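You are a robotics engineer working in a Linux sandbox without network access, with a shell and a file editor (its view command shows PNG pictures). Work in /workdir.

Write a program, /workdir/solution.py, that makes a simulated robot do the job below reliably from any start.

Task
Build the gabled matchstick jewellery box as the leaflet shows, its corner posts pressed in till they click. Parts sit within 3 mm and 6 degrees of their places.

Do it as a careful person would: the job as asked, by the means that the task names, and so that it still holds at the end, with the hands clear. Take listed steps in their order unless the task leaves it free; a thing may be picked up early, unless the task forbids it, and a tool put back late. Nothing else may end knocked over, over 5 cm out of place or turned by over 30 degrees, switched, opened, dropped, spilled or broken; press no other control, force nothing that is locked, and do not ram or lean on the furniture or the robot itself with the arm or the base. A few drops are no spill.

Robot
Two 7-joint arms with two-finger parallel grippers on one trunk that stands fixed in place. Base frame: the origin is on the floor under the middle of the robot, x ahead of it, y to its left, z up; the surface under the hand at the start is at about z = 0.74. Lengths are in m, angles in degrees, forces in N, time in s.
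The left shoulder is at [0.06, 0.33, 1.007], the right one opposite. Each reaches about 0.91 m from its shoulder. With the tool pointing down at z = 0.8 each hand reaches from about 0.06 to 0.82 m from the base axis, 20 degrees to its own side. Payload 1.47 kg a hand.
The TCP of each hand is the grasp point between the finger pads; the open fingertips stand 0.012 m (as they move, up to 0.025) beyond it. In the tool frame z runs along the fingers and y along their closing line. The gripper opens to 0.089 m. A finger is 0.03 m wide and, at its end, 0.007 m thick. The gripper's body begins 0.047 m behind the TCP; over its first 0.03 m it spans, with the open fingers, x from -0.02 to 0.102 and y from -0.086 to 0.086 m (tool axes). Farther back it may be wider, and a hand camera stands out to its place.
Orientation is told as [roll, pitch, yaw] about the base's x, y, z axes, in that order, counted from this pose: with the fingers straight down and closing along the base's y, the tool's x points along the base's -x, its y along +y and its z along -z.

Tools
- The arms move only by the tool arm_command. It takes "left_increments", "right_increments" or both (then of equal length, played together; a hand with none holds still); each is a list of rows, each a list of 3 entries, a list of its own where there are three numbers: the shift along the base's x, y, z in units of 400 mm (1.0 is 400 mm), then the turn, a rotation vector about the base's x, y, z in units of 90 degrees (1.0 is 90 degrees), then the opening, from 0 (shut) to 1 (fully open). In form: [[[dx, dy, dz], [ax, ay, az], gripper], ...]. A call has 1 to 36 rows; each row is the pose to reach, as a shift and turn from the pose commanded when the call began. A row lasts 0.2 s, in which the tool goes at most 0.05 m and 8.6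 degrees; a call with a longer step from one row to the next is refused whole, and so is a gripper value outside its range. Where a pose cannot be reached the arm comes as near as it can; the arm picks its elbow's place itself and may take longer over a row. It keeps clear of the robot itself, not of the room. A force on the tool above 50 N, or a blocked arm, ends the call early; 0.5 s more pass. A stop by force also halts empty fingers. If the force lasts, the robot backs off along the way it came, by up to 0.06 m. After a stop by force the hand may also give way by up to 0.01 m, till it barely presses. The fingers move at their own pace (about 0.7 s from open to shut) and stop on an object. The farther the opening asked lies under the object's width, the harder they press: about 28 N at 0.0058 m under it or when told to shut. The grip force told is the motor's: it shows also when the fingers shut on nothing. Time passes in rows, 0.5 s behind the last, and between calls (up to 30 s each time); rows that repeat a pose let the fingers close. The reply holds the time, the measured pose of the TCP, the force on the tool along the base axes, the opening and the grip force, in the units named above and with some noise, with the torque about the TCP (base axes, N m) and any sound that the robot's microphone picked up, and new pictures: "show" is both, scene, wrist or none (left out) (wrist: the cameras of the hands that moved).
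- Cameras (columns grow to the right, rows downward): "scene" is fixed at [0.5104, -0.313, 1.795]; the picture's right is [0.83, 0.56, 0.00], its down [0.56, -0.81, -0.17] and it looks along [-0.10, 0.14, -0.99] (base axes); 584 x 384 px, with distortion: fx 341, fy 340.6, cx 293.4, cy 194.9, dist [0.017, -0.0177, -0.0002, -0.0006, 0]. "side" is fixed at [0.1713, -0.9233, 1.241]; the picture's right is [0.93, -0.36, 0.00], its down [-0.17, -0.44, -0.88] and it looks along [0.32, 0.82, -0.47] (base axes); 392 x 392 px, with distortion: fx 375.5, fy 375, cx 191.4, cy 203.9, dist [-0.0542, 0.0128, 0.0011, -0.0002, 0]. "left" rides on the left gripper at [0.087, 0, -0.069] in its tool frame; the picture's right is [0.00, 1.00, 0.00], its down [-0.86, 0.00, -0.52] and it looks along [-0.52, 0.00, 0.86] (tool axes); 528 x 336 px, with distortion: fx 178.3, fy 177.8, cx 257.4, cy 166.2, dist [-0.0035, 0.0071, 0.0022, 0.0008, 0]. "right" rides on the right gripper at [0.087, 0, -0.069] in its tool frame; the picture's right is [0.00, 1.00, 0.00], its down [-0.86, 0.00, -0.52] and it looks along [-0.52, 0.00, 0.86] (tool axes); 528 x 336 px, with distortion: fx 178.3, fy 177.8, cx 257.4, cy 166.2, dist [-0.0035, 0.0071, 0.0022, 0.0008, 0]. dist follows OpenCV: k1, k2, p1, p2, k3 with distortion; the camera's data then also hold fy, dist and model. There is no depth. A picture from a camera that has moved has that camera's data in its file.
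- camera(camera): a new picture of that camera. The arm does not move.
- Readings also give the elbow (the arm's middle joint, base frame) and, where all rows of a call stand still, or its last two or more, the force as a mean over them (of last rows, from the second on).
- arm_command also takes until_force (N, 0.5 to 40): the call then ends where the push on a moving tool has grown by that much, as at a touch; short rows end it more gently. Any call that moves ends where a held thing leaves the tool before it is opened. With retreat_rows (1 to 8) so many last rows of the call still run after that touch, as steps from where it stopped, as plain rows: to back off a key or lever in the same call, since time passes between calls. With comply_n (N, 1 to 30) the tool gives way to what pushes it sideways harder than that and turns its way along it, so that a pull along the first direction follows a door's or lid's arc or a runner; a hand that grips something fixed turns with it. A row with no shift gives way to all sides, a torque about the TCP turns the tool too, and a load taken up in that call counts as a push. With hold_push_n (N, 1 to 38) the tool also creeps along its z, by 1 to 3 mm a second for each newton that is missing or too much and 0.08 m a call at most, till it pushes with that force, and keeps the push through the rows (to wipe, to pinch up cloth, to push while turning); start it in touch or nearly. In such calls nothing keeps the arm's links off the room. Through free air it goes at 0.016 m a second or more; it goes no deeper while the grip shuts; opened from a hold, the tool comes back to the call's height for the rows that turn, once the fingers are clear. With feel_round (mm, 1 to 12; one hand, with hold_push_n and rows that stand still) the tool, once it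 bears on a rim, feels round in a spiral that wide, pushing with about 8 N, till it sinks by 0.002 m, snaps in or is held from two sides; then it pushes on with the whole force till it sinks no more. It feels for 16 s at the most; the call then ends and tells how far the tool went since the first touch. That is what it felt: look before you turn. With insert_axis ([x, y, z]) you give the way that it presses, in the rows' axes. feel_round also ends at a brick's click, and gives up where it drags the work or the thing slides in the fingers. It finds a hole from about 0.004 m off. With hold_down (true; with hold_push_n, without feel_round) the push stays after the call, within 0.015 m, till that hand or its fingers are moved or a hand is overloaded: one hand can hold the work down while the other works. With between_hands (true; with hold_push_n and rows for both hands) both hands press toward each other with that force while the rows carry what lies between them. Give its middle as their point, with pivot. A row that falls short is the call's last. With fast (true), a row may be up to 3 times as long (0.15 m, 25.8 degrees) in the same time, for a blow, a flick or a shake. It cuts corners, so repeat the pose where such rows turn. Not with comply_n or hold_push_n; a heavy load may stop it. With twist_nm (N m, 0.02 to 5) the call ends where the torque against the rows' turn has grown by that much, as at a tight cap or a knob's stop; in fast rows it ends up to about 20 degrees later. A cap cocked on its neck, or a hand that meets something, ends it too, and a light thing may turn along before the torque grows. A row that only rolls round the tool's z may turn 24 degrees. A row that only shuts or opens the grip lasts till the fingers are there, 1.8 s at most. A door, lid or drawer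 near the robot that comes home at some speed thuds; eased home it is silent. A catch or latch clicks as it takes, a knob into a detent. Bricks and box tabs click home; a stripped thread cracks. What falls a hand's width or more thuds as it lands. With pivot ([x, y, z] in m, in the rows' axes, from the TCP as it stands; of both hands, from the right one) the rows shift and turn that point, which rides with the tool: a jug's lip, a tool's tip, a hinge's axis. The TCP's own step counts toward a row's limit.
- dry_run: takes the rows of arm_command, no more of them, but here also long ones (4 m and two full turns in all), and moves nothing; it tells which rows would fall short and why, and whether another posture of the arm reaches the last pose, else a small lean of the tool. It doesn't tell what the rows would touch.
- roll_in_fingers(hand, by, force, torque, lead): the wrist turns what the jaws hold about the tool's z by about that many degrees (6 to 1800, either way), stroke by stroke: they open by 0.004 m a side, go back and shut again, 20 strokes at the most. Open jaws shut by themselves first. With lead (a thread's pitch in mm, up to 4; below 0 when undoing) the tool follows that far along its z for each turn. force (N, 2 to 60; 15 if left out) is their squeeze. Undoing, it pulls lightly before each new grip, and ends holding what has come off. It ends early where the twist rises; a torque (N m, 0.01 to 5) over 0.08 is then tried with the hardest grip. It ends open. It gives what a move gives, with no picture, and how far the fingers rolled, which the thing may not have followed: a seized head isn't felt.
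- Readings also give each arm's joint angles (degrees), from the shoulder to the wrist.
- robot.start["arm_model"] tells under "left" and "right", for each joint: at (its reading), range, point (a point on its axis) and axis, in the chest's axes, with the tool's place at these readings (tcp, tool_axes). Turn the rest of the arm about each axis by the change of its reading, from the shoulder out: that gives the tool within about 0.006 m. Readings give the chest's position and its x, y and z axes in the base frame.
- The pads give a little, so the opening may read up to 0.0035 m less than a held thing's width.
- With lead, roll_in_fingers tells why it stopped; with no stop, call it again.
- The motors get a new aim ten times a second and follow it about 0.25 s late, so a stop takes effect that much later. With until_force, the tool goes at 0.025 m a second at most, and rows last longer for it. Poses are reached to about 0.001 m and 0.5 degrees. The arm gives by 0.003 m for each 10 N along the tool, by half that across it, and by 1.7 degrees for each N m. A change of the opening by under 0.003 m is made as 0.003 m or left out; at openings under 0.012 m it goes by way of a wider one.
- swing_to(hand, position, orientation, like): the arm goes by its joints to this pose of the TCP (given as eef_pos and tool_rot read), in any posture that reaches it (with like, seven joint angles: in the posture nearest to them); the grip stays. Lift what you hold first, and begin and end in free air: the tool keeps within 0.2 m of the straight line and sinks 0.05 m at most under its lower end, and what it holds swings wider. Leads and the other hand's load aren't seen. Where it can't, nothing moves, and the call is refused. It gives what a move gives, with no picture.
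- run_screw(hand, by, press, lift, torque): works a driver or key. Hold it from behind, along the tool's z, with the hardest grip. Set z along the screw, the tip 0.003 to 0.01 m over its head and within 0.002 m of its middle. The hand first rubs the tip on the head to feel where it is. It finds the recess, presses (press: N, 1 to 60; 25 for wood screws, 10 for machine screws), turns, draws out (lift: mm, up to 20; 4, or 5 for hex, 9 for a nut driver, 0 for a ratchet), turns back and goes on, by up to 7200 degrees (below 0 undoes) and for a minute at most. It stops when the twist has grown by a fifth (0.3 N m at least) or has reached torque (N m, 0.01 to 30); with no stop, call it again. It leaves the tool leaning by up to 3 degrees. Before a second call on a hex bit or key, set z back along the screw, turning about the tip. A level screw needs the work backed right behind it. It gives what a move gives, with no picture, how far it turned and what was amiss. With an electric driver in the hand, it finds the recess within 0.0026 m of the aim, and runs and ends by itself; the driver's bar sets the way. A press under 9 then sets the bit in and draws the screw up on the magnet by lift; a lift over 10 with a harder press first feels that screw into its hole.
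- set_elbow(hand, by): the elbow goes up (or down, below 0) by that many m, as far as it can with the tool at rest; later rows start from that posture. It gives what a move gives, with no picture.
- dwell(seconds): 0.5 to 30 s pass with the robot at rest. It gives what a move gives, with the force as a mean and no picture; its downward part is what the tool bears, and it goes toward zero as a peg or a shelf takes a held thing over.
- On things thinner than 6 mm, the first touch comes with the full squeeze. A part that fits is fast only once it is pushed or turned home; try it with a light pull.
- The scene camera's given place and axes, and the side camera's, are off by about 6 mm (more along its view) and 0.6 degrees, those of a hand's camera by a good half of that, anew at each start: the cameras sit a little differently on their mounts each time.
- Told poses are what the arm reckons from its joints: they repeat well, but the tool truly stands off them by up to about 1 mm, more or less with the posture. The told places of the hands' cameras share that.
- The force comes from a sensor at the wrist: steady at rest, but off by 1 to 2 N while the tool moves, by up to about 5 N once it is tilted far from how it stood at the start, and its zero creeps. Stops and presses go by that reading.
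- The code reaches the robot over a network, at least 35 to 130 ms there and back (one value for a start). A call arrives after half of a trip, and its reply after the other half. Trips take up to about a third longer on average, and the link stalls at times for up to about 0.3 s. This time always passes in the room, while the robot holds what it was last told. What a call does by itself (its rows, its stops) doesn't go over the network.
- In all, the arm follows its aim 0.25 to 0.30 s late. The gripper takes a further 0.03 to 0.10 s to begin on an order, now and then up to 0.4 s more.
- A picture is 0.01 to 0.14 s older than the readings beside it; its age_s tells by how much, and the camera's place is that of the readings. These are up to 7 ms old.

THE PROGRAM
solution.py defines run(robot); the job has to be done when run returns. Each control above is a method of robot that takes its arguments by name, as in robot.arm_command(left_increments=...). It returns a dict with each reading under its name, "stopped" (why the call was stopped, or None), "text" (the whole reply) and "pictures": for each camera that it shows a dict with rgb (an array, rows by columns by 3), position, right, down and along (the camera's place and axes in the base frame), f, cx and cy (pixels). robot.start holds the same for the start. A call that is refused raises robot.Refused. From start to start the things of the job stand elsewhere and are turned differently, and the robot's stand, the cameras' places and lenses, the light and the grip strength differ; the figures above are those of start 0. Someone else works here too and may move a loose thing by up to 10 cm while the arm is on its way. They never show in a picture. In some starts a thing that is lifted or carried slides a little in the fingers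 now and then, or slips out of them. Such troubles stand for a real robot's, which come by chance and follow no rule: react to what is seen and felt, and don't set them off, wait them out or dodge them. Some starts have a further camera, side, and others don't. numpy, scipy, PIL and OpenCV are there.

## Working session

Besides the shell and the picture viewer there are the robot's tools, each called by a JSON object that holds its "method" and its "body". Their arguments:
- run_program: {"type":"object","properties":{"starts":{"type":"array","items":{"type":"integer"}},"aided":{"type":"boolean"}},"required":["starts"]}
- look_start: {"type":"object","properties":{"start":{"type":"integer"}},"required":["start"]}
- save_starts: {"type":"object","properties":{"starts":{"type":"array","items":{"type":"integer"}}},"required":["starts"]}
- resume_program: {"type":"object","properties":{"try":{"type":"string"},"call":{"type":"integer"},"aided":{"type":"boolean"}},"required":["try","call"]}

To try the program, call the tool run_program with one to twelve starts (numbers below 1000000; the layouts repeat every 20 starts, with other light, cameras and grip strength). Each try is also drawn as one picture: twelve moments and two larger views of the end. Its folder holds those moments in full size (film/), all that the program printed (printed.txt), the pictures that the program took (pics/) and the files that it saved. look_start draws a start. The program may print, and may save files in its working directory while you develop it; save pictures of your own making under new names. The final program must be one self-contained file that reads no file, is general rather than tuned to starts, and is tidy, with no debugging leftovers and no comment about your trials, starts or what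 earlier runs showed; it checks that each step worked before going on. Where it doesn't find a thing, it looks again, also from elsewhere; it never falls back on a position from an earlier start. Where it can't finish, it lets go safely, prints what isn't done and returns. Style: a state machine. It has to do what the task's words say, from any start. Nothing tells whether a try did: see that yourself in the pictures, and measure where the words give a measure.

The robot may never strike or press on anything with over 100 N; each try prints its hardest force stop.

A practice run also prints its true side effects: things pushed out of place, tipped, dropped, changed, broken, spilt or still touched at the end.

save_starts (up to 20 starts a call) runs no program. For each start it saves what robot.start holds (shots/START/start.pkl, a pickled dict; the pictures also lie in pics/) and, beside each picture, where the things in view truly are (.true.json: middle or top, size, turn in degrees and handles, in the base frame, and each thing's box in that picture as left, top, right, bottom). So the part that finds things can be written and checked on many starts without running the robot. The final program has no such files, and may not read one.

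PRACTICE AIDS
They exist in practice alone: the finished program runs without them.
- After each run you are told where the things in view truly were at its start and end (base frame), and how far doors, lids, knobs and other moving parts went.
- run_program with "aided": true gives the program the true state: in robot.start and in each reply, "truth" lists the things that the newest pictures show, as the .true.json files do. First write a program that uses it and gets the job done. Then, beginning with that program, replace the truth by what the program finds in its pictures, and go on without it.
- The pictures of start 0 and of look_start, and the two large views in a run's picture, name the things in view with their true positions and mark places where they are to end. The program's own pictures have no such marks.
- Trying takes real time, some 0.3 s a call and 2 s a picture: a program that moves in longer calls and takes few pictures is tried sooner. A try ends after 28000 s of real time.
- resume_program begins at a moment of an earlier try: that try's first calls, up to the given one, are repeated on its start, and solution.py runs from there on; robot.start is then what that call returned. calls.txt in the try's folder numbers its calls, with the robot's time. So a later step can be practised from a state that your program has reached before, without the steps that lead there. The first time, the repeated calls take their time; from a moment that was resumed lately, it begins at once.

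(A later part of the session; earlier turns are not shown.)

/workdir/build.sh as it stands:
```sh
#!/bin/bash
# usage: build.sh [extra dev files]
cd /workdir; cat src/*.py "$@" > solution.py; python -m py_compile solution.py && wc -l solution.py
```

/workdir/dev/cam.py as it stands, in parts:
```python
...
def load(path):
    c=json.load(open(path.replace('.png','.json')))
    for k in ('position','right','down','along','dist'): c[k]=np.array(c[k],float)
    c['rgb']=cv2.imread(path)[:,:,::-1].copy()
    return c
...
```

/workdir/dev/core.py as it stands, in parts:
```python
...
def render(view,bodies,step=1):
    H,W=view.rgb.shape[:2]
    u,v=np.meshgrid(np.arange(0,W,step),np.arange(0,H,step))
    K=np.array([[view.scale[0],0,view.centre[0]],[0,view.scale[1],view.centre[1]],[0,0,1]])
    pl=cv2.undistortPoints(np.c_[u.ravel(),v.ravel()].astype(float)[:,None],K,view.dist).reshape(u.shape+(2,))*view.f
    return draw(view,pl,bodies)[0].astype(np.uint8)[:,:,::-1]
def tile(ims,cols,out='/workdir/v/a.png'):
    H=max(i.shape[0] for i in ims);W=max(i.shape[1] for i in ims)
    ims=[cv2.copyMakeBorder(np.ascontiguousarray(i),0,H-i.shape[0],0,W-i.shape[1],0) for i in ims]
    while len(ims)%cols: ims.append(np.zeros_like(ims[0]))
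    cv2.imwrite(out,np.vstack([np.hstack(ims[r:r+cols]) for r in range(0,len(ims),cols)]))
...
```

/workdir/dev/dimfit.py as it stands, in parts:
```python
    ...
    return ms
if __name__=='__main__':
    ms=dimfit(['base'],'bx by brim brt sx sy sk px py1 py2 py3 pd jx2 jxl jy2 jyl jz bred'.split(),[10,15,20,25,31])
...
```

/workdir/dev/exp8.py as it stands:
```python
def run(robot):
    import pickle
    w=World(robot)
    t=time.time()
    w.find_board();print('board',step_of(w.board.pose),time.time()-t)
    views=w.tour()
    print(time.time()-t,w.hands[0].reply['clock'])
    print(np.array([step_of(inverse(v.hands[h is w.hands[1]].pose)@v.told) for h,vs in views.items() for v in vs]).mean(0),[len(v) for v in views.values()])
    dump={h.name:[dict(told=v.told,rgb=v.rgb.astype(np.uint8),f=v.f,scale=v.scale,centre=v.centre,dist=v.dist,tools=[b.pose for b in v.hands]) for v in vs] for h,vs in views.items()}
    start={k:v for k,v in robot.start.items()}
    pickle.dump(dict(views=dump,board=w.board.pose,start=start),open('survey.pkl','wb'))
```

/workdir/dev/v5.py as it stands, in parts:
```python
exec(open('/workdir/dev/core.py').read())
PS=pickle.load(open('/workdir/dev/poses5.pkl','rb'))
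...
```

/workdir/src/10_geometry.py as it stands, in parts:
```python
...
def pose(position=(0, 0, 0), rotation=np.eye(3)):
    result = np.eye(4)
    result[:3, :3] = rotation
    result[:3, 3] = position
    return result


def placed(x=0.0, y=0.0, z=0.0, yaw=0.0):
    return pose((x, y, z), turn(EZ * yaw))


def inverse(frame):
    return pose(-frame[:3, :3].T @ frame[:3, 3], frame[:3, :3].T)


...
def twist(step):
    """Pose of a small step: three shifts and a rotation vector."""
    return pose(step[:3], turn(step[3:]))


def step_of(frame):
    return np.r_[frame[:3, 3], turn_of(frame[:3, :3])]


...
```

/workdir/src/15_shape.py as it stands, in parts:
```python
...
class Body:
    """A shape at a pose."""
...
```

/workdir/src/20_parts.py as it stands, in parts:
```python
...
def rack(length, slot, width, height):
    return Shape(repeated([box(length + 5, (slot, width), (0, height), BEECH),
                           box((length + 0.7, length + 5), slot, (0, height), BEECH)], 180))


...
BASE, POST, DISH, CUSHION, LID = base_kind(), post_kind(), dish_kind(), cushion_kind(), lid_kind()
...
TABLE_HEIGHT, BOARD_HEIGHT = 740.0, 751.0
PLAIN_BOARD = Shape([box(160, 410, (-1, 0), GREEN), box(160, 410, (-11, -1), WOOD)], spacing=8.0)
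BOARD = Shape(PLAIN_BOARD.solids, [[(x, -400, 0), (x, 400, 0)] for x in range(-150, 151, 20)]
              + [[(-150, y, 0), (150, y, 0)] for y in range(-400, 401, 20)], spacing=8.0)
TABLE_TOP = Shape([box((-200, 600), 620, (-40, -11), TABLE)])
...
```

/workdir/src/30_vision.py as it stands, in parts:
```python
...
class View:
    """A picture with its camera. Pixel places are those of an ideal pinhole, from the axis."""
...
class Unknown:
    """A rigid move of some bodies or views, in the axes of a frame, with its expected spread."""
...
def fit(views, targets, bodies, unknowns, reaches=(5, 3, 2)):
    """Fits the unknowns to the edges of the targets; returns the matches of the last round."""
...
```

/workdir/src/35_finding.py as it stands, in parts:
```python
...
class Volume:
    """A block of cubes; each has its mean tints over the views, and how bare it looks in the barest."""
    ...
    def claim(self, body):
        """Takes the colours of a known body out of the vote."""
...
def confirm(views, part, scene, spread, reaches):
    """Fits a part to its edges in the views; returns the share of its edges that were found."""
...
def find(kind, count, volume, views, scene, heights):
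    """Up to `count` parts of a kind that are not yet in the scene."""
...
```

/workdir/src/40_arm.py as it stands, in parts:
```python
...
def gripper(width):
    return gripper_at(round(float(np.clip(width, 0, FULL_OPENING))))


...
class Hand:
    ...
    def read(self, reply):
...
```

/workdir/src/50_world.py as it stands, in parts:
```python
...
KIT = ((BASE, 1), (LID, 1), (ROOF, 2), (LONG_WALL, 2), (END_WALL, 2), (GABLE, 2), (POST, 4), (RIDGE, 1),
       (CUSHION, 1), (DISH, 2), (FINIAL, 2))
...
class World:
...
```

{"method": "run_program", "body": {"starts": [1,2,4,6,8,11,12,13,15,16,17,19], "aided": true}}

```text
start 1: the program ran to its end; ended at 53 s after 38 calls; force stops 0; side effects: none; picture: runs/014_start1/film.png
truly, at the start (base frame, m): ring cushion middle [0.491, -0.068, 0.763], turned -80.0 degrees; earring dish middle [0.505, -0.145, 0.763], turned -108.0 degrees; earring dish middle [0.482, -0.227, 0.763], turned -90.0 degrees; long wall middle [0.727, 0.345, 0.788], turned -90.0 degrees; long wall middle [0.68, 0.345, 0.788], turned -90.0 degrees; end wall middle [0.633, 0.4, 0.788], turned -90.0 degrees; end wall middle [0.633, 0.29, 0.788], turned -90.0 degrees; lid board middle [0.512, 0.075, 0.769], turned -90.0 degrees; gable end middle [0.532, 0.35, 0.778], turned -90.0 degrees; gable end middle [0.584, 0.35, 0.778], turned 90.0 degrees; roof panel middle [0.587, -0.15, 0.762], turned -90.0 degrees; roof panel middle [0.699, -0.15, 0.762], turned 90.0 degrees; ridge middle [0.715, -0.296, 0.769], turned 37.0 degrees; finial middle [0.583, -0.365, 0.747], turned -177.0 degrees; finial middle [0.475, -0.292, 0.762], turned -83.0 degrees; corner post middle [0.473, 0.445, 0.794], turned -90.0 degrees
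truly, at the end (base frame, m): ring cushion middle [0.491, -0.068, 0.763], turned -80.0 degrees; earring dish middle [0.505, -0.145, 0.763], turned -108.0 degrees; earring dish middle [0.482, -0.227, 0.763], turned -90.0 degrees; long wall middle [0.727, 0.345, 0.788], turned -90.0 degrees; long wall middle [0.68, 0.345, 0.788], turned -90.0 degrees; end wall middle [0.633, 0.4, 0.788], turned -90.0 degrees; end wall middle [0.633, 0.29, 0.788], turned -90.0 degrees; lid board middle [0.512, 0.075, 0.769], turned -90.0 degrees; gable end middle [0.532, 0.35, 0.778], turned -90.0 degrees; gable end middle [0.584, 0.35, 0.778], turned 90.0 degrees; roof panel middle [0.587, -0.15, 0.762], turned -90.0 degrees; roof panel middle [0.699, -0.15, 0.762], turned 90.0 degrees; ridge middle [0.715, -0.296, 0.769], turned 37.0 degrees; finial middle [0.583, -0.365, 0.747], turned -177.0 degrees; finial middle [0.475, -0.292, 0.762], turned -83.0 degrees; corner post middle [0.473, 0.445, 0.794], turned -90.0 degrees
board [586.  76. 751.   0.   0.   0.] 6.989666938781738
41.726290464401245 29.9
[ 86.61   0.16 -69.52 -24.36 -24.43  87.56] [4, 4]

start 2: the program ran to its end; ended at 53 s after 39 calls; force stops 0; side effects: none; picture: runs/014_start2/film.png
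truly, at the start (base frame, m): ring cushion middle [0.553, -0.179, 0.763], turned 38.0 degrees; earring dish middle [0.512, -0.258, 0.763], turned -112.0 degrees; earring dish middle [0.532, -0.327, 0.763], turned -90.0 degrees; long wall middle [0.777, 0.245, 0.788], turned -90.0 degrees; long wall middle [0.73, 0.245, 0.788], turned -90.0 degrees; end wall middle [0.683, 0.3, 0.788], turned -90.0 degrees; end wall middle [0.683, 0.19, 0.788], turned -90.0 degrees; lid board middle [0.562, -0.025, 0.769], turned -90.0 degrees; gable end middle [0.582, 0.25, 0.778], turned -90.0 degrees; gable end middle [0.634, 0.25, 0.778], turned 90.0 degrees; roof panel middle [0.637, -0.25, 0.762], turned -90.0 degrees; roof panel middle [0.749, -0.25, 0.762], turned 90.0 degrees; ridge middle [0.712, -0.393, 0.769], turned 0.0 degrees; finial middle [0.509, -0.369, 0.762], turned -46.0 degrees; finial middle [0.553, -0.374, 0.762], turned 42.0 degrees; corner post middle [0.523, 0.345, 0.794], turned -90.0 degrees
truly, at the end (base frame, m): ring cushion middle [0.553, -0.179, 0.763], turned 38.0 degrees; earring dish middle [0.512, -0.258, 0.763], turned -112.0 degrees; earring dish middle [0.532, -0.327, 0.763], turned -90.0 degrees; long wall middle [0.777, 0.245, 0.788], turned -90.0 degrees; long wall middle [0.73, 0.245, 0.788], turned -90.0 degrees; end wall middle [0.683, 0.3, 0.788], turned -90.0 degrees; end wall middle [0.683, 0.19, 0.788], turned -90.0 degrees; lid board middle [0.562, -0.025, 0.769], turned -90.0 degrees; gable end middle [0.582, 0.25, 0.778], turned -90.0 degrees; gable end middle [0.634, 0.25, 0.778], turned 90.0 degrees; roof panel middle [0.637, -0.25, 0.762], turned -90.0 degrees; roof panel middle [0.749, -0.25, 0.762], turned 90.0 degrees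; ridge middle [0.712, -0.393, 0.769], turned 0.0 degrees; finial middle [0.509, -0.369, 0.762], turned -46.0 degrees; finial middle [0.553, -0.374, 0.762], turned 42.0 degrees; corner post middle [0.523, 0.345, 0.794], turned -90.0 degrees
board [648. -28. 751.   0.   0.   0.] 7.318452835083008
39.77514600753784 31.0
[ 86.66   0.15 -69.52 -24.45 -24.36  87.51] [4, 4]

start 4: the program ran to its end; ended at 56 s after 39 calls; force stops 0; side effects: none; picture: runs/014_start4/film.png
truly, at the start (base frame, m): ring cushion middle [0.382, -0.083, 0.763], turned -90.0 degrees; earring dish middle [0.383, -0.349, 0.758], turned -89.0 degrees; earring dish middle [0.378, -0.252, 0.763], turned 2.0 degrees; long wall middle [0.627, 0.345, 0.788], turned -90.0 degrees; long wall middle [0.58, 0.345, 0.788], turned -90.0 degrees; end wall middle [0.533, 0.4, 0.788], turned -90.0 degrees; end wall middle [0.533, 0.29, 0.788], turned -90.0 degrees; lid board middle [0.384, 0.099, 0.769], turned 88.0 degrees; gable end middle [0.432, 0.35, 0.778], turned -90.0 degrees; gable end middle [0.484, 0.35, 0.778], turned 90.0 degrees; roof panel middle [0.483, -0.14, 0.762], turned 83.0 degrees; roof panel middle [0.599, -0.15, 0.762], turned 90.0 degrees; ridge middle [0.59, -0.275, 0.769], turned 20.0 degrees; finial middle [0.308, -0.284, 0.747], turned 82.0 degrees; finial middle [0.436, -0.333, 0.762], turned 136.0 degrees; corner post middle [0.373, 0.445, 0.794], turned -90.0 degrees
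truly, at the end (base frame, m): ring cushion middle [0.382, -0.083, 0.763], turned -90.0 degrees; earring dish middle [0.383, -0.349, 0.758], turned -89.0 degrees; earring dish middle [0.378, -0.252, 0.763], turned 2.0 degrees; long wall middle [0.627, 0.345, 0.788], turned -90.0 degrees; long wall middle [0.58, 0.345, 0.788], turned -90.0 degrees; end wall middle [0.533, 0.4, 0.788], turned -90.0 degrees; end wall middle [0.533, 0.29, 0.788], turned -90.0 degrees; lid board middle [0.384, 0.099, 0.769], turned 88.0 degrees; gable end middle [0.432, 0.35, 0.778], turned -90.0 degrees; gable end middle [0.484, 0.35, 0.778], turned 90.0 degrees; roof panel middle [0.483, -0.14, 0.762], turned 83.0 degrees; roof panel middle [0.599, -0.15, 0.762], turned 90.0 degrees; ridge middle [0.59, -0.275, 0.769], turned 20.0 degrees; finial middle [0.308, -0.284, 0.747], turned 82.0 degrees; finial middle [0.436, -0.333, 0.762], turned 136.0 degrees; corner post middle [0.373, 0.445, 0.794], turned -90.0 degrees
board [488.  94. 751.   0.   0.   0.] 6.704453945159912
43.7108588218689 29.3
[ 86.76  -0.2  -69.27 -24.41 -24.42  87.56] [4, 4]

start 6: the program ran to its end; ended at 58 s after 41 calls; force stops 0; side effects: none; picture: runs/014_start6/film.png
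truly, at the start (base frame, m): ring cushion middle [0.314, -0.244, 0.763], turned -88.0 degrees; earring dish middle [0.274, -0.309, 0.758], turned 1.0 degrees; earring dish middle [0.304, -0.392, 0.763], turned -121.0 degrees; long wall middle [0.577, 0.195, 0.788], turned -90.0 degrees; long wall middle [0.53, 0.195, 0.788], turned -90.0 degrees; end wall middle [0.483, 0.25, 0.788], turned -90.0 degrees; end wall middle [0.483, 0.14, 0.788], turned -90.0 degrees; lid board middle [0.362, -0.075, 0.769], turned -90.0 degrees; gable end middle [0.382, 0.2, 0.778], turned -90.0 degrees; gable end middle [0.434, 0.2, 0.778], turned 90.0 degrees; roof panel middle [0.437, -0.3, 0.762], turned -90.0 degrees; roof panel middle [0.561, -0.309, 0.762], turned 107.0 degrees; ridge middle [0.512, -0.443, 0.769], turned 0.0 degrees; finial middle [0.373, -0.411, 0.762], turned -14.0 degrees; finial middle [0.325, -0.308, 0.762], turned 42.0 degrees; corner post middle [0.323, 0.295, 0.794], turned -90.0 degrees
truly, at the end (base frame, m): ring cushion middle [0.314, -0.244, 0.763], turned -88.0 degrees; earring dish middle [0.274, -0.309, 0.758], turned 1.0 degrees; earring dish middle [0.304, -0.392, 0.763], turned -121.0 degrees; long wall middle [0.577, 0.195, 0.788], turned -90.0 degrees; long wall middle [0.53, 0.195, 0.788], turned -90.0 degrees; end wall middle [0.483, 0.25, 0.788], turned -90.0 degrees; end wall middle [0.483, 0.14, 0.788], turned -90.0 degrees; lid board middle [0.362, -0.075, 0.769], turned -90.0 degrees; gable end middle [0.382, 0.2, 0.778], turned -90.0 degrees; gable end middle [0.434, 0.2, 0.778], turned 90.0 degrees; roof panel middle [0.437, -0.3, 0.762], turned -90.0 degrees; roof panel middle [0.561, -0.309, 0.762], turned 107.0 degrees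; ridge middle [0.512, -0.443, 0.769], turned 0.0 degrees; finial middle [0.373, -0.411, 0.762], turned -14.0 degrees; finial middle [0.325, -0.308, 0.762], turned 42.0 degrees; corner post middle [0.323, 0.295, 0.794], turned -90.0 degrees
board [445.45 -85.99 751.     0.     0.     0.3 ] 7.347900390625
43.34181451797485 35.5
[ 86.62  -0.02 -69.59 -24.39 -24.43  87.54] [4, 4]

start 8: the program ran to its end; ended at 64 s after 41 calls; force stops 0; side effects: none; picture: runs/014_start8/film.png
truly, at the start (base frame, m): ring cushion middle [0.315, -0.345, 0.763], turned 118.0 degrees; earring dish middle [0.348, -0.207, 0.763], turned 38.0 degrees; earring dish middle [0.275, -0.278, 0.758], turned 0.0 degrees; long wall middle [0.577, 0.295, 0.788], turned -90.0 degrees; long wall middle [0.53, 0.295, 0.788], turned -90.0 degrees; end wall middle [0.483, 0.35, 0.788], turned -90.0 degrees; end wall middle [0.483, 0.24, 0.788], turned -90.0 degrees; lid board middle [0.362, 0.025, 0.769], turned -90.0 degrees; gable end middle [0.382, 0.3, 0.778], turned -90.0 degrees; gable end middle [0.434, 0.3, 0.778], turned 90.0 degrees; roof panel middle [0.437, -0.2, 0.762], turned -90.0 degrees; roof panel middle [0.549, -0.2, 0.762], turned 90.0 degrees; ridge middle [0.512, -0.343, 0.769], turned 0.0 degrees; finial middle [0.438, -0.309, 0.762], turned 3.0 degrees; finial middle [0.497, -0.3, 0.762], turned 41.0 degrees; corner post middle [0.323, 0.395, 0.794], turned -90.0 degrees
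truly, at the end (base frame, m): ring cushion middle [0.315, -0.345, 0.763], turned 118.0 degrees; earring dish middle [0.348, -0.207, 0.763], turned 38.0 degrees; earring dish middle [0.275, -0.278, 0.758], turned 0.0 degrees; long wall middle [0.577, 0.295, 0.788], turned -90.0 degrees; long wall middle [0.53, 0.295, 0.788], turned -90.0 degrees; end wall middle [0.483, 0.35, 0.788], turned -90.0 degrees; end wall middle [0.483, 0.24, 0.788], turned -90.0 degrees; lid board middle [0.362, 0.025, 0.769], turned -90.0 degrees; gable end middle [0.382, 0.3, 0.778], turned -90.0 degrees; gable end middle [0.434, 0.3, 0.778], turned 90.0 degrees; roof panel middle [0.437, -0.2, 0.762], turned -90.0 degrees; roof panel middle [0.549, -0.2, 0.762], turned 90.0 degrees; ridge middle [0.512, -0.343, 0.769], turned 0.0 degrees; finial middle [0.438, -0.309, 0.762], turned 3.0 degrees; finial middle [0.497, -0.3, 0.762], turned 41.0 degrees; corner post middle [0.323, 0.395, 0.794], turned -90.0 degrees
board [449.48  23.04 751.     0.     0.     0.53] 7.33739709854126
50.55616283416748 36.6
[ 86.95   0.04 -69.31 -24.37 -24.4   87.59] [4, 4]

start 11: the program ran to its end; ended at 54 s after 38 calls; force stops 0; side effects: none; picture: runs/014_start11/film.png
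truly, at the start (base frame, m): ring cushion middle [0.377, -0.258, 0.76], turned -90.0 degrees; earring dish middle [0.451, -0.314, 0.763], turned -45.0 degrees; earring dish middle [0.39, -0.397, 0.763], turned 150.0 degrees; long wall middle [0.677, 0.195, 0.788], turned -90.0 degrees; long wall middle [0.63, 0.195, 0.788], turned -90.0 degrees; end wall middle [0.583, 0.25, 0.788], turned -90.0 degrees; end wall middle [0.583, 0.14, 0.788], turned -90.0 degrees; lid board middle [0.464, -0.017, 0.769], turned -88.0 degrees; gable end middle [0.482, 0.2, 0.778], turned -90.0 degrees; gable end middle [0.534, 0.2, 0.778], turned 90.0 degrees; roof panel middle [0.537, -0.3, 0.762], turned -90.0 degrees; roof panel middle [0.649, -0.3, 0.762], turned 90.0 degrees; ridge middle [0.612, -0.443, 0.769], turned 0.0 degrees; finial middle [0.422, -0.513, 0.747], turned 8.0 degrees; finial middle [0.504, -0.432, 0.762], turned 125.0 degrees; corner post middle [0.423, 0.295, 0.794], turned -90.0 degrees
truly, at the end (base frame, m): ring cushion middle [0.377, -0.258, 0.76], turned -90.0 degrees; earring dish middle [0.451, -0.314, 0.763], turned -45.0 degrees; earring dish middle [0.39, -0.397, 0.763], turned 150.0 degrees; long wall middle [0.677, 0.195, 0.788], turned -90.0 degrees; long wall middle [0.63, 0.195, 0.788], turned -90.0 degrees; end wall middle [0.583, 0.25, 0.788], turned -90.0 degrees; end wall middle [0.583, 0.14, 0.788], turned -90.0 degrees; lid board middle [0.464, -0.017, 0.769], turned -88.0 degrees; gable end middle [0.482, 0.2, 0.778], turned -90.0 degrees; gable end middle [0.534, 0.2, 0.778], turned 90.0 degrees; roof panel middle [0.537, -0.3, 0.762], turned -90.0 degrees; roof panel middle [0.649, -0.3, 0.762], turned 90.0 degrees; ridge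 middle [0.612, -0.443, 0.769], turned 0.0 degrees; finial middle [0.422, -0.513, 0.747], turned 8.0 degrees; finial middle [0.504, -0.432, 0.762], turned 125.0 degrees; corner post middle [0.423, 0.295, 0.794], turned -90.0 degrees
board [544. -92. 751.   0.   0.   0.] 7.1979146003723145
40.881330490112305 31.8
[ 86.95   0.05 -69.3  -24.42 -24.32  87.61] [4, 4]

start 12: the program ran to its end; ended at 61 s after 41 calls; force stops 0; side effects: none; picture: runs/014_start12/film.png
truly, at the start (base frame, m): ring cushion middle [0.414, -0.12, 0.763], turned 3.0 degrees; earring dish middle [0.367, -0.22, 0.763], turned -2.0 degrees; earring dish middle [0.462, -0.365, 0.763], turned 115.0 degrees; long wall middle [0.627, 0.295, 0.788], turned -90.0 degrees; long wall middle [0.58, 0.295, 0.788], turned -90.0 degrees; end wall middle [0.533, 0.35, 0.788], turned -90.0 degrees; end wall middle [0.533, 0.24, 0.788], turned -90.0 degrees; lid board middle [0.412, 0.025, 0.769], turned -90.0 degrees; gable end middle [0.432, 0.3, 0.778], turned -90.0 degrees; gable end middle [0.484, 0.3, 0.778], turned 90.0 degrees; roof panel middle [0.487, -0.2, 0.762], turned -90.0 degrees; roof panel middle [0.599, -0.2, 0.762], turned 90.0 degrees; ridge middle [0.644, -0.349, 0.769], turned -4.0 degrees; finial middle [0.321, -0.273, 0.747], turned -96.0 degrees; finial middle [0.548, -0.369, 0.762], turned 6.0 degrees; corner post middle [0.373, 0.395, 0.794], turned -90.0 degrees
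truly, at the end (base frame, m): ring cushion middle [0.414, -0.12, 0.763], turned 3.0 degrees; earring dish middle [0.367, -0.22, 0.763], turned -2.0 degrees; earring dish middle [0.462, -0.365, 0.763], turned 115.0 degrees; long wall middle [0.627, 0.295, 0.788], turned -90.0 degrees; long wall middle [0.58, 0.295, 0.788], turned -90.0 degrees; end wall middle [0.533, 0.35, 0.788], turned -90.0 degrees; end wall middle [0.533, 0.24, 0.788], turned -90.0 degrees; lid board middle [0.412, 0.025, 0.769], turned -90.0 degrees; gable end middle [0.432, 0.3, 0.778], turned -90.0 degrees; gable end middle [0.484, 0.3, 0.778], turned 90.0 degrees; roof panel middle [0.487, -0.2, 0.762], turned -90.0 degrees; roof panel middle [0.599, -0.2, 0.762], turned 90.0 degrees; ridge middle [0.644, -0.349, 0.769], turned -4.0 degrees; finial middle [0.321, -0.273, 0.747], turned -96.0 degrees; finial middle [0.548, -0.369, 0.762], turned 6.0 degrees; corner post middle [0.373, 0.395, 0.794], turned -90.0 degrees
board [502.  26. 751.   0.   0.   0.] 6.937137603759766
45.93541216850281 35.5
[ 86.56  -0.14 -69.48 -24.44 -24.42  87.54] [4, 4]

start 13: the program ran to its end; ended at 57 s after 40 calls; force stops 0; side effects: none; picture: runs/014_start13/film.png
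truly, at the start (base frame, m): ring cushion middle [0.46, -0.069, 0.763], turned 35.0 degrees; earring dish middle [0.482, -0.157, 0.763], turned -90.0 degrees; earring dish middle [0.46, -0.248, 0.763], turned 167.0 degrees; long wall middle [0.727, 0.345, 0.788], turned -90.0 degrees; long wall middle [0.68, 0.345, 0.788], turned -90.0 degrees; end wall middle [0.633, 0.4, 0.788], turned -90.0 degrees; end wall middle [0.633, 0.29, 0.788], turned -90.0 degrees; lid board middle [0.512, 0.075, 0.769], turned -90.0 degrees; gable end middle [0.532, 0.35, 0.778], turned -90.0 degrees; gable end middle [0.584, 0.35, 0.778], turned 90.0 degrees; roof panel middle [0.587, -0.15, 0.762], turned -90.0 degrees; roof panel middle [0.699, -0.15, 0.762], turned 90.0 degrees; ridge middle [0.716, -0.256, 0.769], turned -2.0 degrees; finial middle [0.599, -0.281, 0.762], turned 46.0 degrees; finial middle [0.567, -0.368, 0.747], turned -179.0 degrees; corner post middle [0.473, 0.445, 0.794], turned -90.0 degrees
truly, at the end (base frame, m): ring cushion middle [0.46, -0.069, 0.763], turned 35.0 degrees; earring dish middle [0.482, -0.157, 0.763], turned -90.0 degrees; earring dish middle [0.46, -0.248, 0.763], turned 167.0 degrees; long wall middle [0.727, 0.345, 0.788], turned -90.0 degrees; long wall middle [0.68, 0.345, 0.788], turned -90.0 degrees; end wall middle [0.633, 0.4, 0.788], turned -90.0 degrees; end wall middle [0.633, 0.29, 0.788], turned -90.0 degrees; lid board middle [0.512, 0.075, 0.769], turned -90.0 degrees; gable end middle [0.532, 0.35, 0.778], turned -90.0 degrees; gable end middle [0.584, 0.35, 0.778], turned 90.0 degrees; roof panel middle [0.587, -0.15, 0.762], turned -90.0 degrees; roof panel middle [0.699, -0.15, 0.762], turned 90.0 degrees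; ridge middle [0.716, -0.256, 0.769], turned -2.0 degrees; finial middle [0.599, -0.281, 0.762], turned 46.0 degrees; finial middle [0.567, -0.368, 0.747], turned -179.0 degrees; corner post middle [0.473, 0.445, 0.794], turned -90.0 degrees
board [602.4  84.3 751.    0.    0.    0.5] 7.0441858768463135
45.19540047645569 32.2
[ 86.69   0.19 -69.35 -24.41 -24.34  87.58] [4, 4]

start 15: the program ran to its end; ended at 57 s after 40 calls; force stops 0; side effects: none; picture: runs/014_start15/film.png
truly, at the start (base frame, m): ring cushion middle [0.438, -0.477, 0.763], turned -102.0 degrees; earring dish middle [0.482, -0.307, 0.763], turned -90.0 degrees; earring dish middle [0.538, -0.437, 0.763], turned -113.0 degrees; long wall middle [0.727, 0.195, 0.788], turned -90.0 degrees; long wall middle [0.68, 0.195, 0.788], turned -90.0 degrees; end wall middle [0.633, 0.25, 0.788], turned -90.0 degrees; end wall middle [0.633, 0.14, 0.788], turned -90.0 degrees; lid board middle [0.512, -0.075, 0.769], turned -90.0 degrees; gable end middle [0.532, 0.2, 0.778], turned -90.0 degrees; gable end middle [0.584, 0.2, 0.778], turned 90.0 degrees; roof panel middle [0.589, -0.285, 0.762], turned 76.0 degrees; roof panel middle [0.717, -0.326, 0.762], turned 108.0 degrees; ridge middle [0.662, -0.443, 0.769], turned 0.0 degrees; finial middle [0.416, -0.25, 0.747], turned -23.0 degrees; finial middle [0.442, -0.419, 0.762], turned 0.0 degrees; corner post middle [0.473, 0.295, 0.794], turned -90.0 degrees
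truly, at the end (base frame, m): ring cushion middle [0.438, -0.477, 0.763], turned -102.0 degrees; earring dish middle [0.482, -0.307, 0.763], turned -90.0 degrees; earring dish middle [0.538, -0.437, 0.763], turned -113.0 degrees; long wall middle [0.727, 0.195, 0.788], turned -90.0 degrees; long wall middle [0.68, 0.195, 0.788], turned -90.0 degrees; end wall middle [0.633, 0.25, 0.788], turned -90.0 degrees; end wall middle [0.633, 0.14, 0.788], turned -90.0 degrees; lid board middle [0.512, -0.075, 0.769], turned -90.0 degrees; gable end middle [0.532, 0.2, 0.778], turned -90.0 degrees; gable end middle [0.584, 0.2, 0.778], turned 90.0 degrees; roof panel middle [0.589, -0.285, 0.762], turned 76.0 degrees; roof panel middle [0.717, -0.326, 0.762], turned 108.0 degrees; ridge middle [0.662, -0.443, 0.769], turned 0.0 degrees; finial middle [0.416, -0.25, 0.747], turned -23.0 degrees; finial middle [0.442, -0.419, 0.762], turned 0.0 degrees; corner post middle [0.473, 0.295, 0.794], turned -90.0 degrees
board [602. -82. 751.   0.   0.   0.] 7.104597806930542
44.11603784561157 34.7
[ 86.62   0.12 -69.56 -24.41 -24.42  87.59] [4, 4]

start 16: the program ran to its end; ended at 60 s after 40 calls; force stops 0; side effects: none; picture: runs/014_start16/film.png
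truly, at the start (base frame, m): ring cushion middle [0.355, -0.28, 0.763], turned -18.0 degrees; earring dish middle [0.273, -0.527, 0.758], turned 6.0 degrees; earring dish middle [0.276, -0.455, 0.758], turned -180.0 degrees; long wall middle [0.577, 0.145, 0.788], turned -90.0 degrees; long wall middle [0.53, 0.145, 0.788], turned -90.0 degrees; end wall middle [0.483, 0.2, 0.788], turned -90.0 degrees; end wall middle [0.483, 0.09, 0.788], turned -90.0 degrees; lid board middle [0.362, -0.125, 0.769], turned -90.0 degrees; gable end middle [0.382, 0.15, 0.778], turned -90.0 degrees; gable end middle [0.434, 0.15, 0.778], turned 90.0 degrees; roof panel middle [0.437, -0.35, 0.762], turned -90.0 degrees; roof panel middle [0.549, -0.35, 0.762], turned 90.0 degrees; ridge middle [0.604, -0.501, 0.769], turned 41.0 degrees; finial middle [0.327, -0.363, 0.762], turned 43.0 degrees; finial middle [0.334, -0.507, 0.763], turned 149.0 degrees; corner post middle [0.323, 0.245, 0.794], turned -90.0 degrees
truly, at the end (base frame, m): ring cushion middle [0.355, -0.28, 0.763], turned -18.0 degrees; earring dish middle [0.273, -0.527, 0.758], turned 6.0 degrees; earring dish middle [0.276, -0.455, 0.758], turned -180.0 degrees; long wall middle [0.577, 0.145, 0.788], turned -90.0 degrees; long wall middle [0.53, 0.145, 0.788], turned -90.0 degrees; end wall middle [0.483, 0.2, 0.788], turned -90.0 degrees; end wall middle [0.483, 0.09, 0.788], turned -90.0 degrees; lid board middle [0.362, -0.125, 0.769], turned -90.0 degrees; gable end middle [0.382, 0.15, 0.778], turned -90.0 degrees; gable end middle [0.434, 0.15, 0.778], turned 90.0 degrees; roof panel middle [0.437, -0.35, 0.762], turned -90.0 degrees; roof panel middle [0.549, -0.35, 0.762], turned 90.0 degrees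; ridge middle [0.604, -0.501, 0.769], turned 41.0 degrees; finial middle [0.327, -0.363, 0.762], turned 43.0 degrees; finial middle [0.334, -0.507, 0.763], turned 149.0 degrees; corner post middle [0.323, 0.245, 0.794], turned -90.0 degrees
board [ 450.18 -112.45  751.      0.      0.      0.47] 6.894830942153931
46.4081335067749 36.8
[ 86.82   0.17 -69.14 -24.37 -24.38  87.59] [4, 4]

start 17: the program ran to its end; ended at 59 s after 41 calls; force stops 0; side effects: none; picture: runs/014_start17/film.png
truly, at the start (base frame, m): ring cushion middle [0.355, -0.131, 0.763], turned -172.0 degrees; earring dish middle [0.324, -0.368, 0.759], turned -81.0 degrees; earring dish middle [0.371, -0.219, 0.763], turned -62.0 degrees; long wall middle [0.627, 0.295, 0.788], turned -90.0 degrees; long wall middle [0.58, 0.295, 0.788], turned -90.0 degrees; end wall middle [0.533, 0.35, 0.788], turned -90.0 degrees; end wall middle [0.533, 0.24, 0.788], turned -90.0 degrees; lid board middle [0.412, 0.025, 0.769], turned -90.0 degrees; gable end middle [0.432, 0.3, 0.778], turned -90.0 degrees; gable end middle [0.484, 0.3, 0.778], turned 90.0 degrees; roof panel middle [0.487, -0.2, 0.762], turned -90.0 degrees; roof panel middle [0.599, -0.2, 0.762], turned 90.0 degrees; ridge middle [0.598, -0.314, 0.769], turned 175.0 degrees; finial middle [0.536, -0.384, 0.762], turned 55.0 degrees; finial middle [0.342, -0.292, 0.762], turned -127.0 degrees; corner post middle [0.373, 0.395, 0.794], turned -90.0 degrees
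truly, at the end (base frame, m): ring cushion middle [0.355, -0.131, 0.763], turned -172.0 degrees; earring dish middle [0.324, -0.368, 0.759], turned -81.0 degrees; earring dish middle [0.371, -0.219, 0.763], turned -62.0 degrees; long wall middle [0.627, 0.295, 0.788], turned -90.0 degrees; long wall middle [0.58, 0.295, 0.788], turned -90.0 degrees; end wall middle [0.533, 0.35, 0.788], turned -90.0 degrees; end wall middle [0.533, 0.24, 0.788], turned -90.0 degrees; lid board middle [0.412, 0.025, 0.769], turned -90.0 degrees; gable end middle [0.432, 0.3, 0.778], turned -90.0 degrees; gable end middle [0.484, 0.3, 0.778], turned 90.0 degrees; roof panel middle [0.487, -0.2, 0.762], turned -90.0 degrees; roof panel middle [0.599, -0.2, 0.762], turned 90.0 degrees; ridge middle [0.598, -0.314, 0.769], turned 175.0 degrees; finial middle [0.536, -0.384, 0.762], turned 55.0 degrees; finial middle [0.342, -0.292, 0.762], turned -127.0 degrees; corner post middle [0.373, 0.395, 0.794], turned -90.0 degrees
board [510.  20. 751.   0.   0.   0.] 6.814093112945557
44.629321813583374 34.2
[ 86.85  -0.23 -69.3  -24.42 -24.31  87.54] [4, 4]

start 19: the program ran to its end; ended at 58 s after 41 calls; force stops 0; side effects: none; picture: runs/014_start19/film.png
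truly, at the start (base frame, m): ring cushion middle [0.394, -0.119, 0.763], turned -145.0 degrees; earring dish middle [0.398, -0.21, 0.763], turned 119.0 degrees; earring dish middle [0.413, -0.38, 0.763], turned 91.0 degrees; long wall middle [0.677, 0.295, 0.788], turned -90.0 degrees; long wall middle [0.63, 0.295, 0.788], turned -90.0 degrees; end wall middle [0.583, 0.35, 0.788], turned -90.0 degrees; end wall middle [0.583, 0.24, 0.788], turned -90.0 degrees; lid board middle [0.462, 0.025, 0.769], turned -90.0 degrees; gable end middle [0.482, 0.3, 0.778], turned -90.0 degrees; gable end middle [0.534, 0.3, 0.778], turned 90.0 degrees; roof panel middle [0.551, -0.211, 0.762], turned -9.0 degrees; roof panel middle [0.732, -0.265, 0.76], turned -176.0 degrees; ridge middle [0.612, -0.343, 0.769], turned 0.0 degrees; finial middle [0.561, -0.3, 0.762], turned 119.0 degrees; finial middle [0.516, -0.43, 0.747], turned -101.0 degrees; corner post middle [0.423, 0.395, 0.794], turned -90.0 degrees
truly, at the end (base frame, m): ring cushion middle [0.394, -0.119, 0.763], turned -145.0 degrees; earring dish middle [0.398, -0.21, 0.763], turned 119.0 degrees; earring dish middle [0.413, -0.38, 0.763], turned 91.0 degrees; long wall middle [0.677, 0.295, 0.788], turned -90.0 degrees; long wall middle [0.63, 0.295, 0.788], turned -90.0 degrees; end wall middle [0.583, 0.35, 0.788], turned -90.0 degrees; end wall middle [0.583, 0.24, 0.788], turned -90.0 degrees; lid board middle [0.462, 0.025, 0.769], turned -90.0 degrees; gable end middle [0.482, 0.3, 0.778], turned -90.0 degrees; gable end middle [0.534, 0.3, 0.778], turned 90.0 degrees; roof panel middle [0.551, -0.211, 0.762], turned -9.0 degrees; roof panel middle [0.732, -0.265, 0.76], turned -176.0 degrees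; ridge middle [0.612, -0.343, 0.769], turned 0.0 degrees; finial middle [0.561, -0.3, 0.762], turned 119.0 degrees; finial middle [0.516, -0.43, 0.747], turned -101.0 degrees; corner post middle [0.423, 0.395, 0.794], turned -90.0 degrees
board [532.44  28.56 751.     0.     0.    -0.73] 7.087888956069946
43.462631702423096 33.2
[ 86.92   0.17 -69.4  -24.38 -24.43  87.54] [4, 4]
```

```bash
cd /workdir; ls runs/014*/survey.pkl | wc -l
```

```text
12
```

```bash
cd /workdir && cat >> src/50_world.py <<'EOF'

    def calibrate(self, views):
        """Fits the place of the board, and that of each camera on its hand, to the outline and grid of the mat."""
        every = sum(views.values(), [])
        mounts = [Unknown(taken, (3, 3, 3, 0.4, 0.4, 0.4)) for taken in views.values()]
        stand = Unknown(self.scene, (10, 10, 0.3, 0.02, 0.02, 1), self.board.pose)
        for self.board.shape, reaches in ((PLAIN_BOARD, (20, 12, 6)), (BOARD, (4, 3, 2))):
            fit(every, [self.board], self.scene, mounts + [stand], reaches)
        for hand, mount in zip(views, mounts):
            hand.mount = hand.mount @ twist(mount.step)
        for view in every:
            fit([view], [self.board], self.scene, [Unknown([view], (0.5, 0.5, 0.5, 0.05, 0.05, 0.05))], (2, 2))
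        return every

    def take_stock(self, views):
        """Keeps the loose parts that are still where they were, and looks for all others that are not built in."""
        self.loose = [part for part in self.loose if confirm(views, part, self.scene, (1, 1, 1, 1, 1, 1), (2, 2)) > 0.6]
        centre = self.board.pose[:3, 3]
        volume = Volume(views, centre + (-215, -490, -14), centre + (215, 490, 100))
        for part in self.built + self.loose:
            volume.claim(part)
        for kind, count in KIT:
            count -= sum(part.kind is kind for part in self.built + self.loose)
            for part in find(kind, count, volume, views, self.scene, (TABLE_HEIGHT, BOARD_HEIGHT + 3)) if count else ():
                (self.built if kind is BASE else self.loose).append(part)
                self.add_rack(part)

    def add_rack(self, part):
        """A part that stands upright on the board stands in a rack."""
        poses = inverse(self.board.pose) @ part.pose @ part.kind.likes
        local = poses[np.trace(poses, axis1=1, axis2=2).argmax()]
        known = any(np.linalg.norm(rack.pose[:3, 3] - self.board.pose[:3, :3] @ local[:3, 3] - self.board.pose[:3, 3]) < 15 for rack in self.racks)
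        if part.kind.rack and local[2, 2] > 0.98 and not known:
            yaw = np.degrees(np.arctan2(local[1, 0], local[0, 0]))
            self.racks.append(Body(part.kind.rack, self.board.pose @ placed(*local[:2, 3], -part.kind.rack.low[2], yaw)))
EOF
cat > dev/surv.py <<'EOF'
exec(open('/workdir/dev/core.py').read())
class FakeRobot:
    class Refused(Exception): pass
def survey_dir(s): return f'/workdir/runs/{"013" if s==0 else "014"}_start{s}'
def load_survey(s):
    d=pickle.load(open(survey_dir(s)+'/survey.pkl','rb'))
    r=FakeRobot();r.start=d['start'];w=World(r)
    w.board,w.table=Body(PLAIN_BOARD,d['board']),Body(TABLE_TOP,d['board'])
    views={}
    for h in w.hands:
        views[h]=[]
        for e in d['views'][h.name]:
            v=View.__new__(View);v.__dict__.update(e);v.rgb=e['rgb'].astype(np.float32);v.pose=v.told.copy()
            v.hands=[Body(gripper(89).from_camera if g is h else gripper(89),t) for g,t in zip(w.hands,e['tools'])]
            views[h].append(v)
    return w,views
NAMES={'ring cushion':'cushion','earring dish':'dish','lid board':'lid','gable end':'gable','corner post':'post'}
def truth(s):
    out={}
    for f in glob.glob(survey_dir(s)+'/pics/*.true.json')+glob.glob(f'/workdir/shots/{s}/pics/*.true.json'):
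        d=json.load(open(f));d=d if isinstance(d,list) else d['things']
        for t in d: out[(t['name'],tuple(t['centre']))]=t
    return list(out.values())
def report(w,s):
    T=truth(s);line=[]
    for t in T:
        n=NAMES.get(t['name'],t['name']);c=np.array(t['centre'])*1000
        ps=[p for p in w.loose if p.kind.name==n]
        if not ps: line.append(f'MISSING {n} {c}');continue
        p=min(ps,key=lambda p:np.linalg.norm(p.middle-c));e=p.middle-c
        tilt=np.degrees(np.arccos(min(abs(p.pose[2,2]),1)))
        if np.abs(e).max()>1.6 or abs(tilt-min(t['tilt'],180-t['tilt']))>2.5: line.append(f'{n} err {e.round(1)} tilt {tilt:.0f}/{t["tilt"]}')
    print(s,len(w.loose),len(w.built),line)
if __name__=='__main__':
    verbose='-v' in sys.argv
    if verbose:
        def TRACE(kind,score,share,part): print('   ',kind.name,'%.2f %.2f'%(score,share),part.middle,'up',part.pose[2,:3])
    for s in [int(a) for a in sys.argv[1:] if a!='-v']:
        w,views=load_survey(s);t=time.time()
        every=w.calibrate(views)
        print('board',step_of(w.board.pose),[step_of(h.mount) for h in w.hands],'%.1fs'%(time.time()-t))
        t=time.time();w.take_stock(every);print('%.1fs'%(time.time()-t))
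        report(w,s)
        pickle.dump(dict(board=w.board.pose,parts=[(p.kind.name,p.pose) for p in w.built+w.loose]),open(f'/workdir/dev/found{s}.pkl','wb'))
        tile([every[i].rgb.astype(np.uint8)[:,:,::-1] if j==0 else render(every[i],w.scene+every[i].hands) for i in (0,2,5) for j in (0,1)],2)
EOF
python dev/surv.py 0 -v 2>&1 | tail -70
```

```text
    post 0.42 0.62 [368.55 146.95 790.61] up [-0.1  -0.08  0.99]
    post 0.42 0.26 [366.01 151.99 754.26] up [-0.03  1.   -0.07]
    post 0.33 0.08 [ 369.   -215.94  767.46] up [ 0.06  1.   -0.07]
    post 0.33 0.07 [ 381.81 -217.62  769.23] up [ 0.05  0.99 -0.12]
    post 0.31 0.06 [373.09  64.98 764.04] up [-0.    0.98 -0.18]
    post 0.31 0.10 [377.22  62.48 767.22] up [0.04 0.98 0.22]
    ridge 0.52 0.28 [631.97 150.1  752.52] up [-0.95 -0.02 -0.31]
    ridge 0.51 0.19 [634.04 139.37 753.74] up [-0.89 -0.01 -0.45]
    ridge 0.51 0.14 [632.71 139.33 753.06] up [-0.94 -0.   -0.34]
    ridge 0.51 0.35 [630.39 150.42 758.77] up [-0.98  0.05 -0.17]
    ridge 0.50 0.86 [631.69 149.11 754.98] up [-0.92  0.03 -0.4 ]
    ridge 0.48 0.60 [631.12 139.61 756.97] up [-0.92 -0.04 -0.39]
    ridge 0.29 0.53 [639.15 150.66 768.43] up [-0.41 -0.05  0.91]
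    ridge 0.25 0.44 [633.26 137.62 774.37] up [0.16 0.12 0.98]
    ridge 0.25 0.81 [637.57 145.23 770.25] up [-0.02  0.01  1.  ]
    ridge 0.25 0.73 [636.57 138.99 760.94] up [0.06 0.07 1.  ]
    ridge 0.24 0.30 [637.02 158.38 771.59] up [-0.01 -0.15  0.99]
    ridge 0.24 0.79 [641.74 155.48 759.94] up [ 0.05 -0.02  1.  ]
    ridge 0.24 0.12 [643.98 139.42 757.73] up [-0.04  0.04  1.  ]
    ridge 0.23 0.12 [635.54 126.3  774.19] up [0.02 0.15 0.99]
    ridge 0.23 0.07 [640.01 159.   760.24] up [-0.08 -0.01  1.  ]
    cushion 0.69 0.94 [ 392.35 -268.81  762.09] up [ 0.01 -0.01  1.  ]
    cushion 0.66 0.44 [ 618.6  -403.69  772.6 ] up [0.05 0.99 0.12]
    cushion 0.51 0.42 [ 394.42 -271.43  766.36] up [ 0.01 -0.18  0.98]
    cushion 0.51 0.43 [ 394.42 -271.43  766.34] up [ 0.01 -0.17  0.98]
    cushion 0.49 0.37 [ 395.39 -271.54  763.19] up [ 0.04 -0.03  1.  ]
    cushion 0.46 0.45 [ 396.33 -271.06  758.78] up [0.27 0.02 0.96]
    cushion 0.45 0.31 [ 392.13 -269.76  764.14] up [0.1  0.01 0.99]
    cushion 0.45 0.33 [ 390.39 -259.33  770.38] up [0.04 1.   0.01]
    cushion 0.44 0.33 [ 390.03 -258.62  768.99] up [0.05 1.   0.02]
    cushion 0.44 0.39 [ 392.46 -265.13  764.32] up [0.15 0.93 0.34]
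    cushion 0.38 0.33 [ 406.95 -264.62  773.26] up [ 0.1   0.98 -0.15]
    cushion 0.37 0.32 [ 405.86 -264.79  772.46] up [ 0.1   0.99 -0.06]
    cushion 0.36 0.19 [ 392.81 -267.79  766.25] up [-0.03  1.    0.09]
    cushion 0.34 0.25 [ 386.56 -263.78  764.44] up [0.25 0.97 0.07]
    dish 0.71 0.91 [ 374.41 -364.87  761.59] up [-0.   -0.02  1.  ]
    dish 0.70 0.91 [ 374.43 -364.88  761.59] up [-0.   -0.02  1.  ]
    dish 0.70 0.91 [ 374.42 -364.88  761.6 ] up [-0.   -0.02  1.  ]
    dish 0.69 0.92 [ 374.39 -364.87  761.6 ] up [-0.   -0.02  1.  ]
    dish 0.69 0.91 [ 374.4  -364.87  761.57] up [-0.   -0.02  1.  ]
    dish 0.65 0.89 [ 374.44 -364.87  761.62] up [0.01 0.02 1.  ]
    dish 0.59 0.91 [ 374.35 -364.86  761.62] up [-0.   -0.03  1.  ]
    dish 0.55 0.99 [ 339.56 -437.47  761.41] up [-0.   -0.01  1.  ]
    dish 0.46 0.99 [ 339.57 -437.49  761.42] up [0.01 0.01 1.  ]
    dish 0.40 0.21 [ 378.36 -364.04  774.4 ] up [ 0.53  0.82 -0.2 ]
    dish 0.36 0.18 [ 376.88 -361.96  775.06] up [ 0.32  0.95 -0.04]
    dish 0.32 0.29 [ 339.09 -438.11  760.76] up [ 0.2   0.93 -0.3 ]
    dish 0.32 0.19 [ 379.   -364.76  762.86] up [ 0.26  0.96 -0.13]
    dish 0.32 0.19 [ 343.28 -441.11  753.12] up [-0.    0.97  0.23]
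    dish 0.32 0.02 [ 371.46 -363.61  760.37] up [-0.23  0.97  0.12]
    dish 0.31 0.24 [ 371.12 -360.91  762.89] up [-0.17  0.94 -0.29]
    dish 0.31 0.04 [ 377.36 -366.61  760.77] up [ 0.1   0.99 -0.13]
    dish 0.30 0.12 [ 337.71 -436.05  759.11] up [0.1  0.99 0.03]
    finial 0.97 0.84 [ 415.66 -446.35  762.93] up [ 0.04 -0.02  1.  ]
    finial 0.97 0.82 [ 415.61 -446.29  762.93] up [-0.03  0.03  1.  ]
    finial 0.96 0.84 [ 415.61 -446.37  763.  ] up [-0.08 -0.    1.  ]
    finial 0.96 0.82 [ 415.68 -446.27  762.87] up [ 0.01 -0.    1.  ]
    finial 0.92 0.57 [ 415.74 -447.1   760.86] up [ 0.04  0.36 -0.93]
    finial 0.92 0.52 [ 415.07 -445.94  760.5 ] up [-0.1   0.43 -0.9 ]
    finial 0.91 0.55 [ 415.15 -446.03  760.68] up [ 0.08  0.42 -0.9 ]
    finial 0.90 0.97 [ 326.52 -502.21  751.87] up [-0.    0.09  1.  ]
    finial 0.90 0.75 [ 415.33 -446.72  761.63] up [ 0.09  0.53 -0.84]
    finial 0.88 0.76 [ 415.79 -446.99  761.14] up [-0.2   0.45 -0.87]
    finial 0.87 0.68 [ 415.45 -446.7   761.66] up [-0.01  0.66 -0.75]
    finial 0.84 0.71 [ 327.04 -501.66  749.54] up [ 0.52  0.43 -0.74]
    finial 0.83 0.42 [ 415.71 -445.31  762.93] up [0.02 0.88 0.48]
    finial 0.82 0.64 [ 326.83 -502.78  749.97] up [ 0.3   0.38 -0.88]
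    finial 0.78 0.72 [ 326.35 -503.57  749.13] up [-0.09  0.76 -0.64]
33.2s
0 16 0 ['long wall err [-43.5  -0.    0.2] tilt 6/0', 'long wall err [ 3.5 -0.   0.2] tilt 6/0', 'end wall err [ 90.6 -11.   -0.1] tilt 4/0', 'end wall err [91.2 13.8 -3.6] tilt 6/0', 'ridge err [ 69.7 642.1 -14. ] tilt 66/0', 'finial err [-0.5 -1.2 -0.1] tilt 5/0', 'finial err [-0.3 -1.3  0.9] tilt 3/0', 'post err [ -4.5 -98.   -3.4] tilt 7/0']
```

```bash
cd /workdir && python dev/surv.py 0 -v > /tmp/o.txt 2>&1; head -1 /tmp/o.txt; for k in base lid roof long end gable post; do grep "^    $k" /tmp/o.txt | head -7; done
```

```text
board [ 496.67 -125.67  750.98   -0.01    0.      0.08] [array([1.34, 1.39, 2.43, 0.06, 0.31, 0.11]), array([ 0.75, -1.84, -5.13,  0.01, -0.33,  0.34])] 0.8s
    base 0.17 0.18 [ 419.93 -180.64  761.26] up [-0.01 -0.03  1.  ]
    base 0.16 0.18 [ 420.9  -180.79  760.83] up [ 0.03 -0.05  1.  ]
    base 0.16 0.22 [ 572.69 -163.53  758.85] up [-0.    0.01  1.  ]
    base 0.16 0.03 [ 443.45 -170.8   762.99] up [0.02 0.02 1.  ]
    base 0.16 0.08 [581.66 166.38 766.92] up [-0.02 -0.02  1.  ]
    base 0.15 0.08 [580.57 140.54 762.04] up [-0.04 -0.08  1.  ]
    base 0.15 0.08 [581.25 118.07 760.61] up [-0.03 -0.1   0.99]
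    lid 0.30 0.93 [ 411.35 -125.69  769.1 ] up [0. 0. 1.]
    lid 0.29 0.93 [ 411.35 -125.69  769.09] up [0. 0. 1.]
    lid 0.22 0.14 [579.42 150.63 761.97] up [ 0.06 -0.13  0.99]
    lid 0.22 0.16 [579.96 150.36 759.42] up [ 0.07 -0.02  1.  ]
    lid 0.21 0.19 [578.95 142.52 759.33] up [-0.13  0.01  0.99]
    lid 0.18 0.14 [583.18 145.91 765.75] up [0.05 0.09 0.99]
    lid 0.18 0.33 [ 454.55 -345.75  759.62] up [-0.01  0.    1.  ]
    roof panel 0.49 0.96 [ 486.92 -350.81  762.07] up [-0. -0.  1.]
    roof panel 0.49 0.98 [ 598.8 -350.7  763.4] up [0. 0. 1.]
    long wall 0.69 0.61 [583.51 144.97 788.21] up [-0.   -0.11  0.99]
    long wall 0.63 0.59 [581.67 130.83 788.33] up [0.01 0.06 1.  ]
    long wall 0.62 0.63 [581.74 155.56 788.17] up [-0.01 -0.06  1.  ]
    long wall 0.58 0.51 [583.44 171.07 787.95] up [-0.01 -0.1   0.99]
    long wall 0.52 0.45 [630.38 143.54 789.45] up [0.03 0.12 0.99]
    long wall 0.52 0.46 [626.56 144.46 788.83] up [0.01 0.02 1.  ]
    end wall 0.72 0.36 [525.   206.93 788.93] up [0.   0.2  0.98]
    end wall 0.67 0.52 [525.19  94.76 789.26] up [-0.    0.19  0.98]
    end wall 0.66 0.50 [527.42  89.72 788.66] up [-0.   -0.13  0.99]
    end wall 0.66 0.50 [527.41  89.7  788.65] up [-0.   -0.13  0.99]
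    end wall 0.65 0.75 [623.58 189.   787.86] up [-0.02  0.07  1.  ]
    end wall 0.63 0.70 [623.98 107.7  786.51] up [ 0.   -0.08  1.  ]
    end wall 0.62 0.44 [629.85 103.22 788.7 ] up [0.02 0.1  0.99]
    gable 0.44 0.68 [482.96 149.66 777.71] up [-0.01  0.    1.  ]
    gable 0.42 0.58 [488.71 149.38 778.66] up [ 0. -0.  1.]
    gable 0.42 0.58 [488.7  149.38 778.66] up [ 0. -0.  1.]
    gable 0.41 0.60 [424.86 149.44 778.06] up [-0.01 -0.    1.  ]
    gable 0.41 0.60 [424.86 149.45 778.06] up [-0.01 -0.    1.  ]
    gable 0.39 0.72 [431.35 149.56 777.7 ] up [ 0.01 -0.01  1.  ]
    gable 0.22 0.23 [419.25 138.5  759.49] up [-0.04  0.98 -0.22]
    post 0.57 0.72 [368.86  93.01 791.51] up [ 0.07 -0.09  0.99]
    post 0.55 0.41 [375.07 189.85 794.07] up [-0.07  0.07  1.  ]
    post 0.54 0.35 [370.72 245.28 791.98] up [-0.03  0.02  1.  ]
    post 0.54 0.46 [375.26 140.95 795.61] up [ 0.04 -0.08  1.  ]
    post 0.53 0.49 [376.09  86.14 796.55] up [-0.05  0.03  1.  ]
    post 0.53 0.42 [375.21 145.8  795.83] up [-0.15  0.08  0.99]
    post 0.52 0.41 [375.22 145.56 795.58] up [ 0.14 -0.07  0.99]
```

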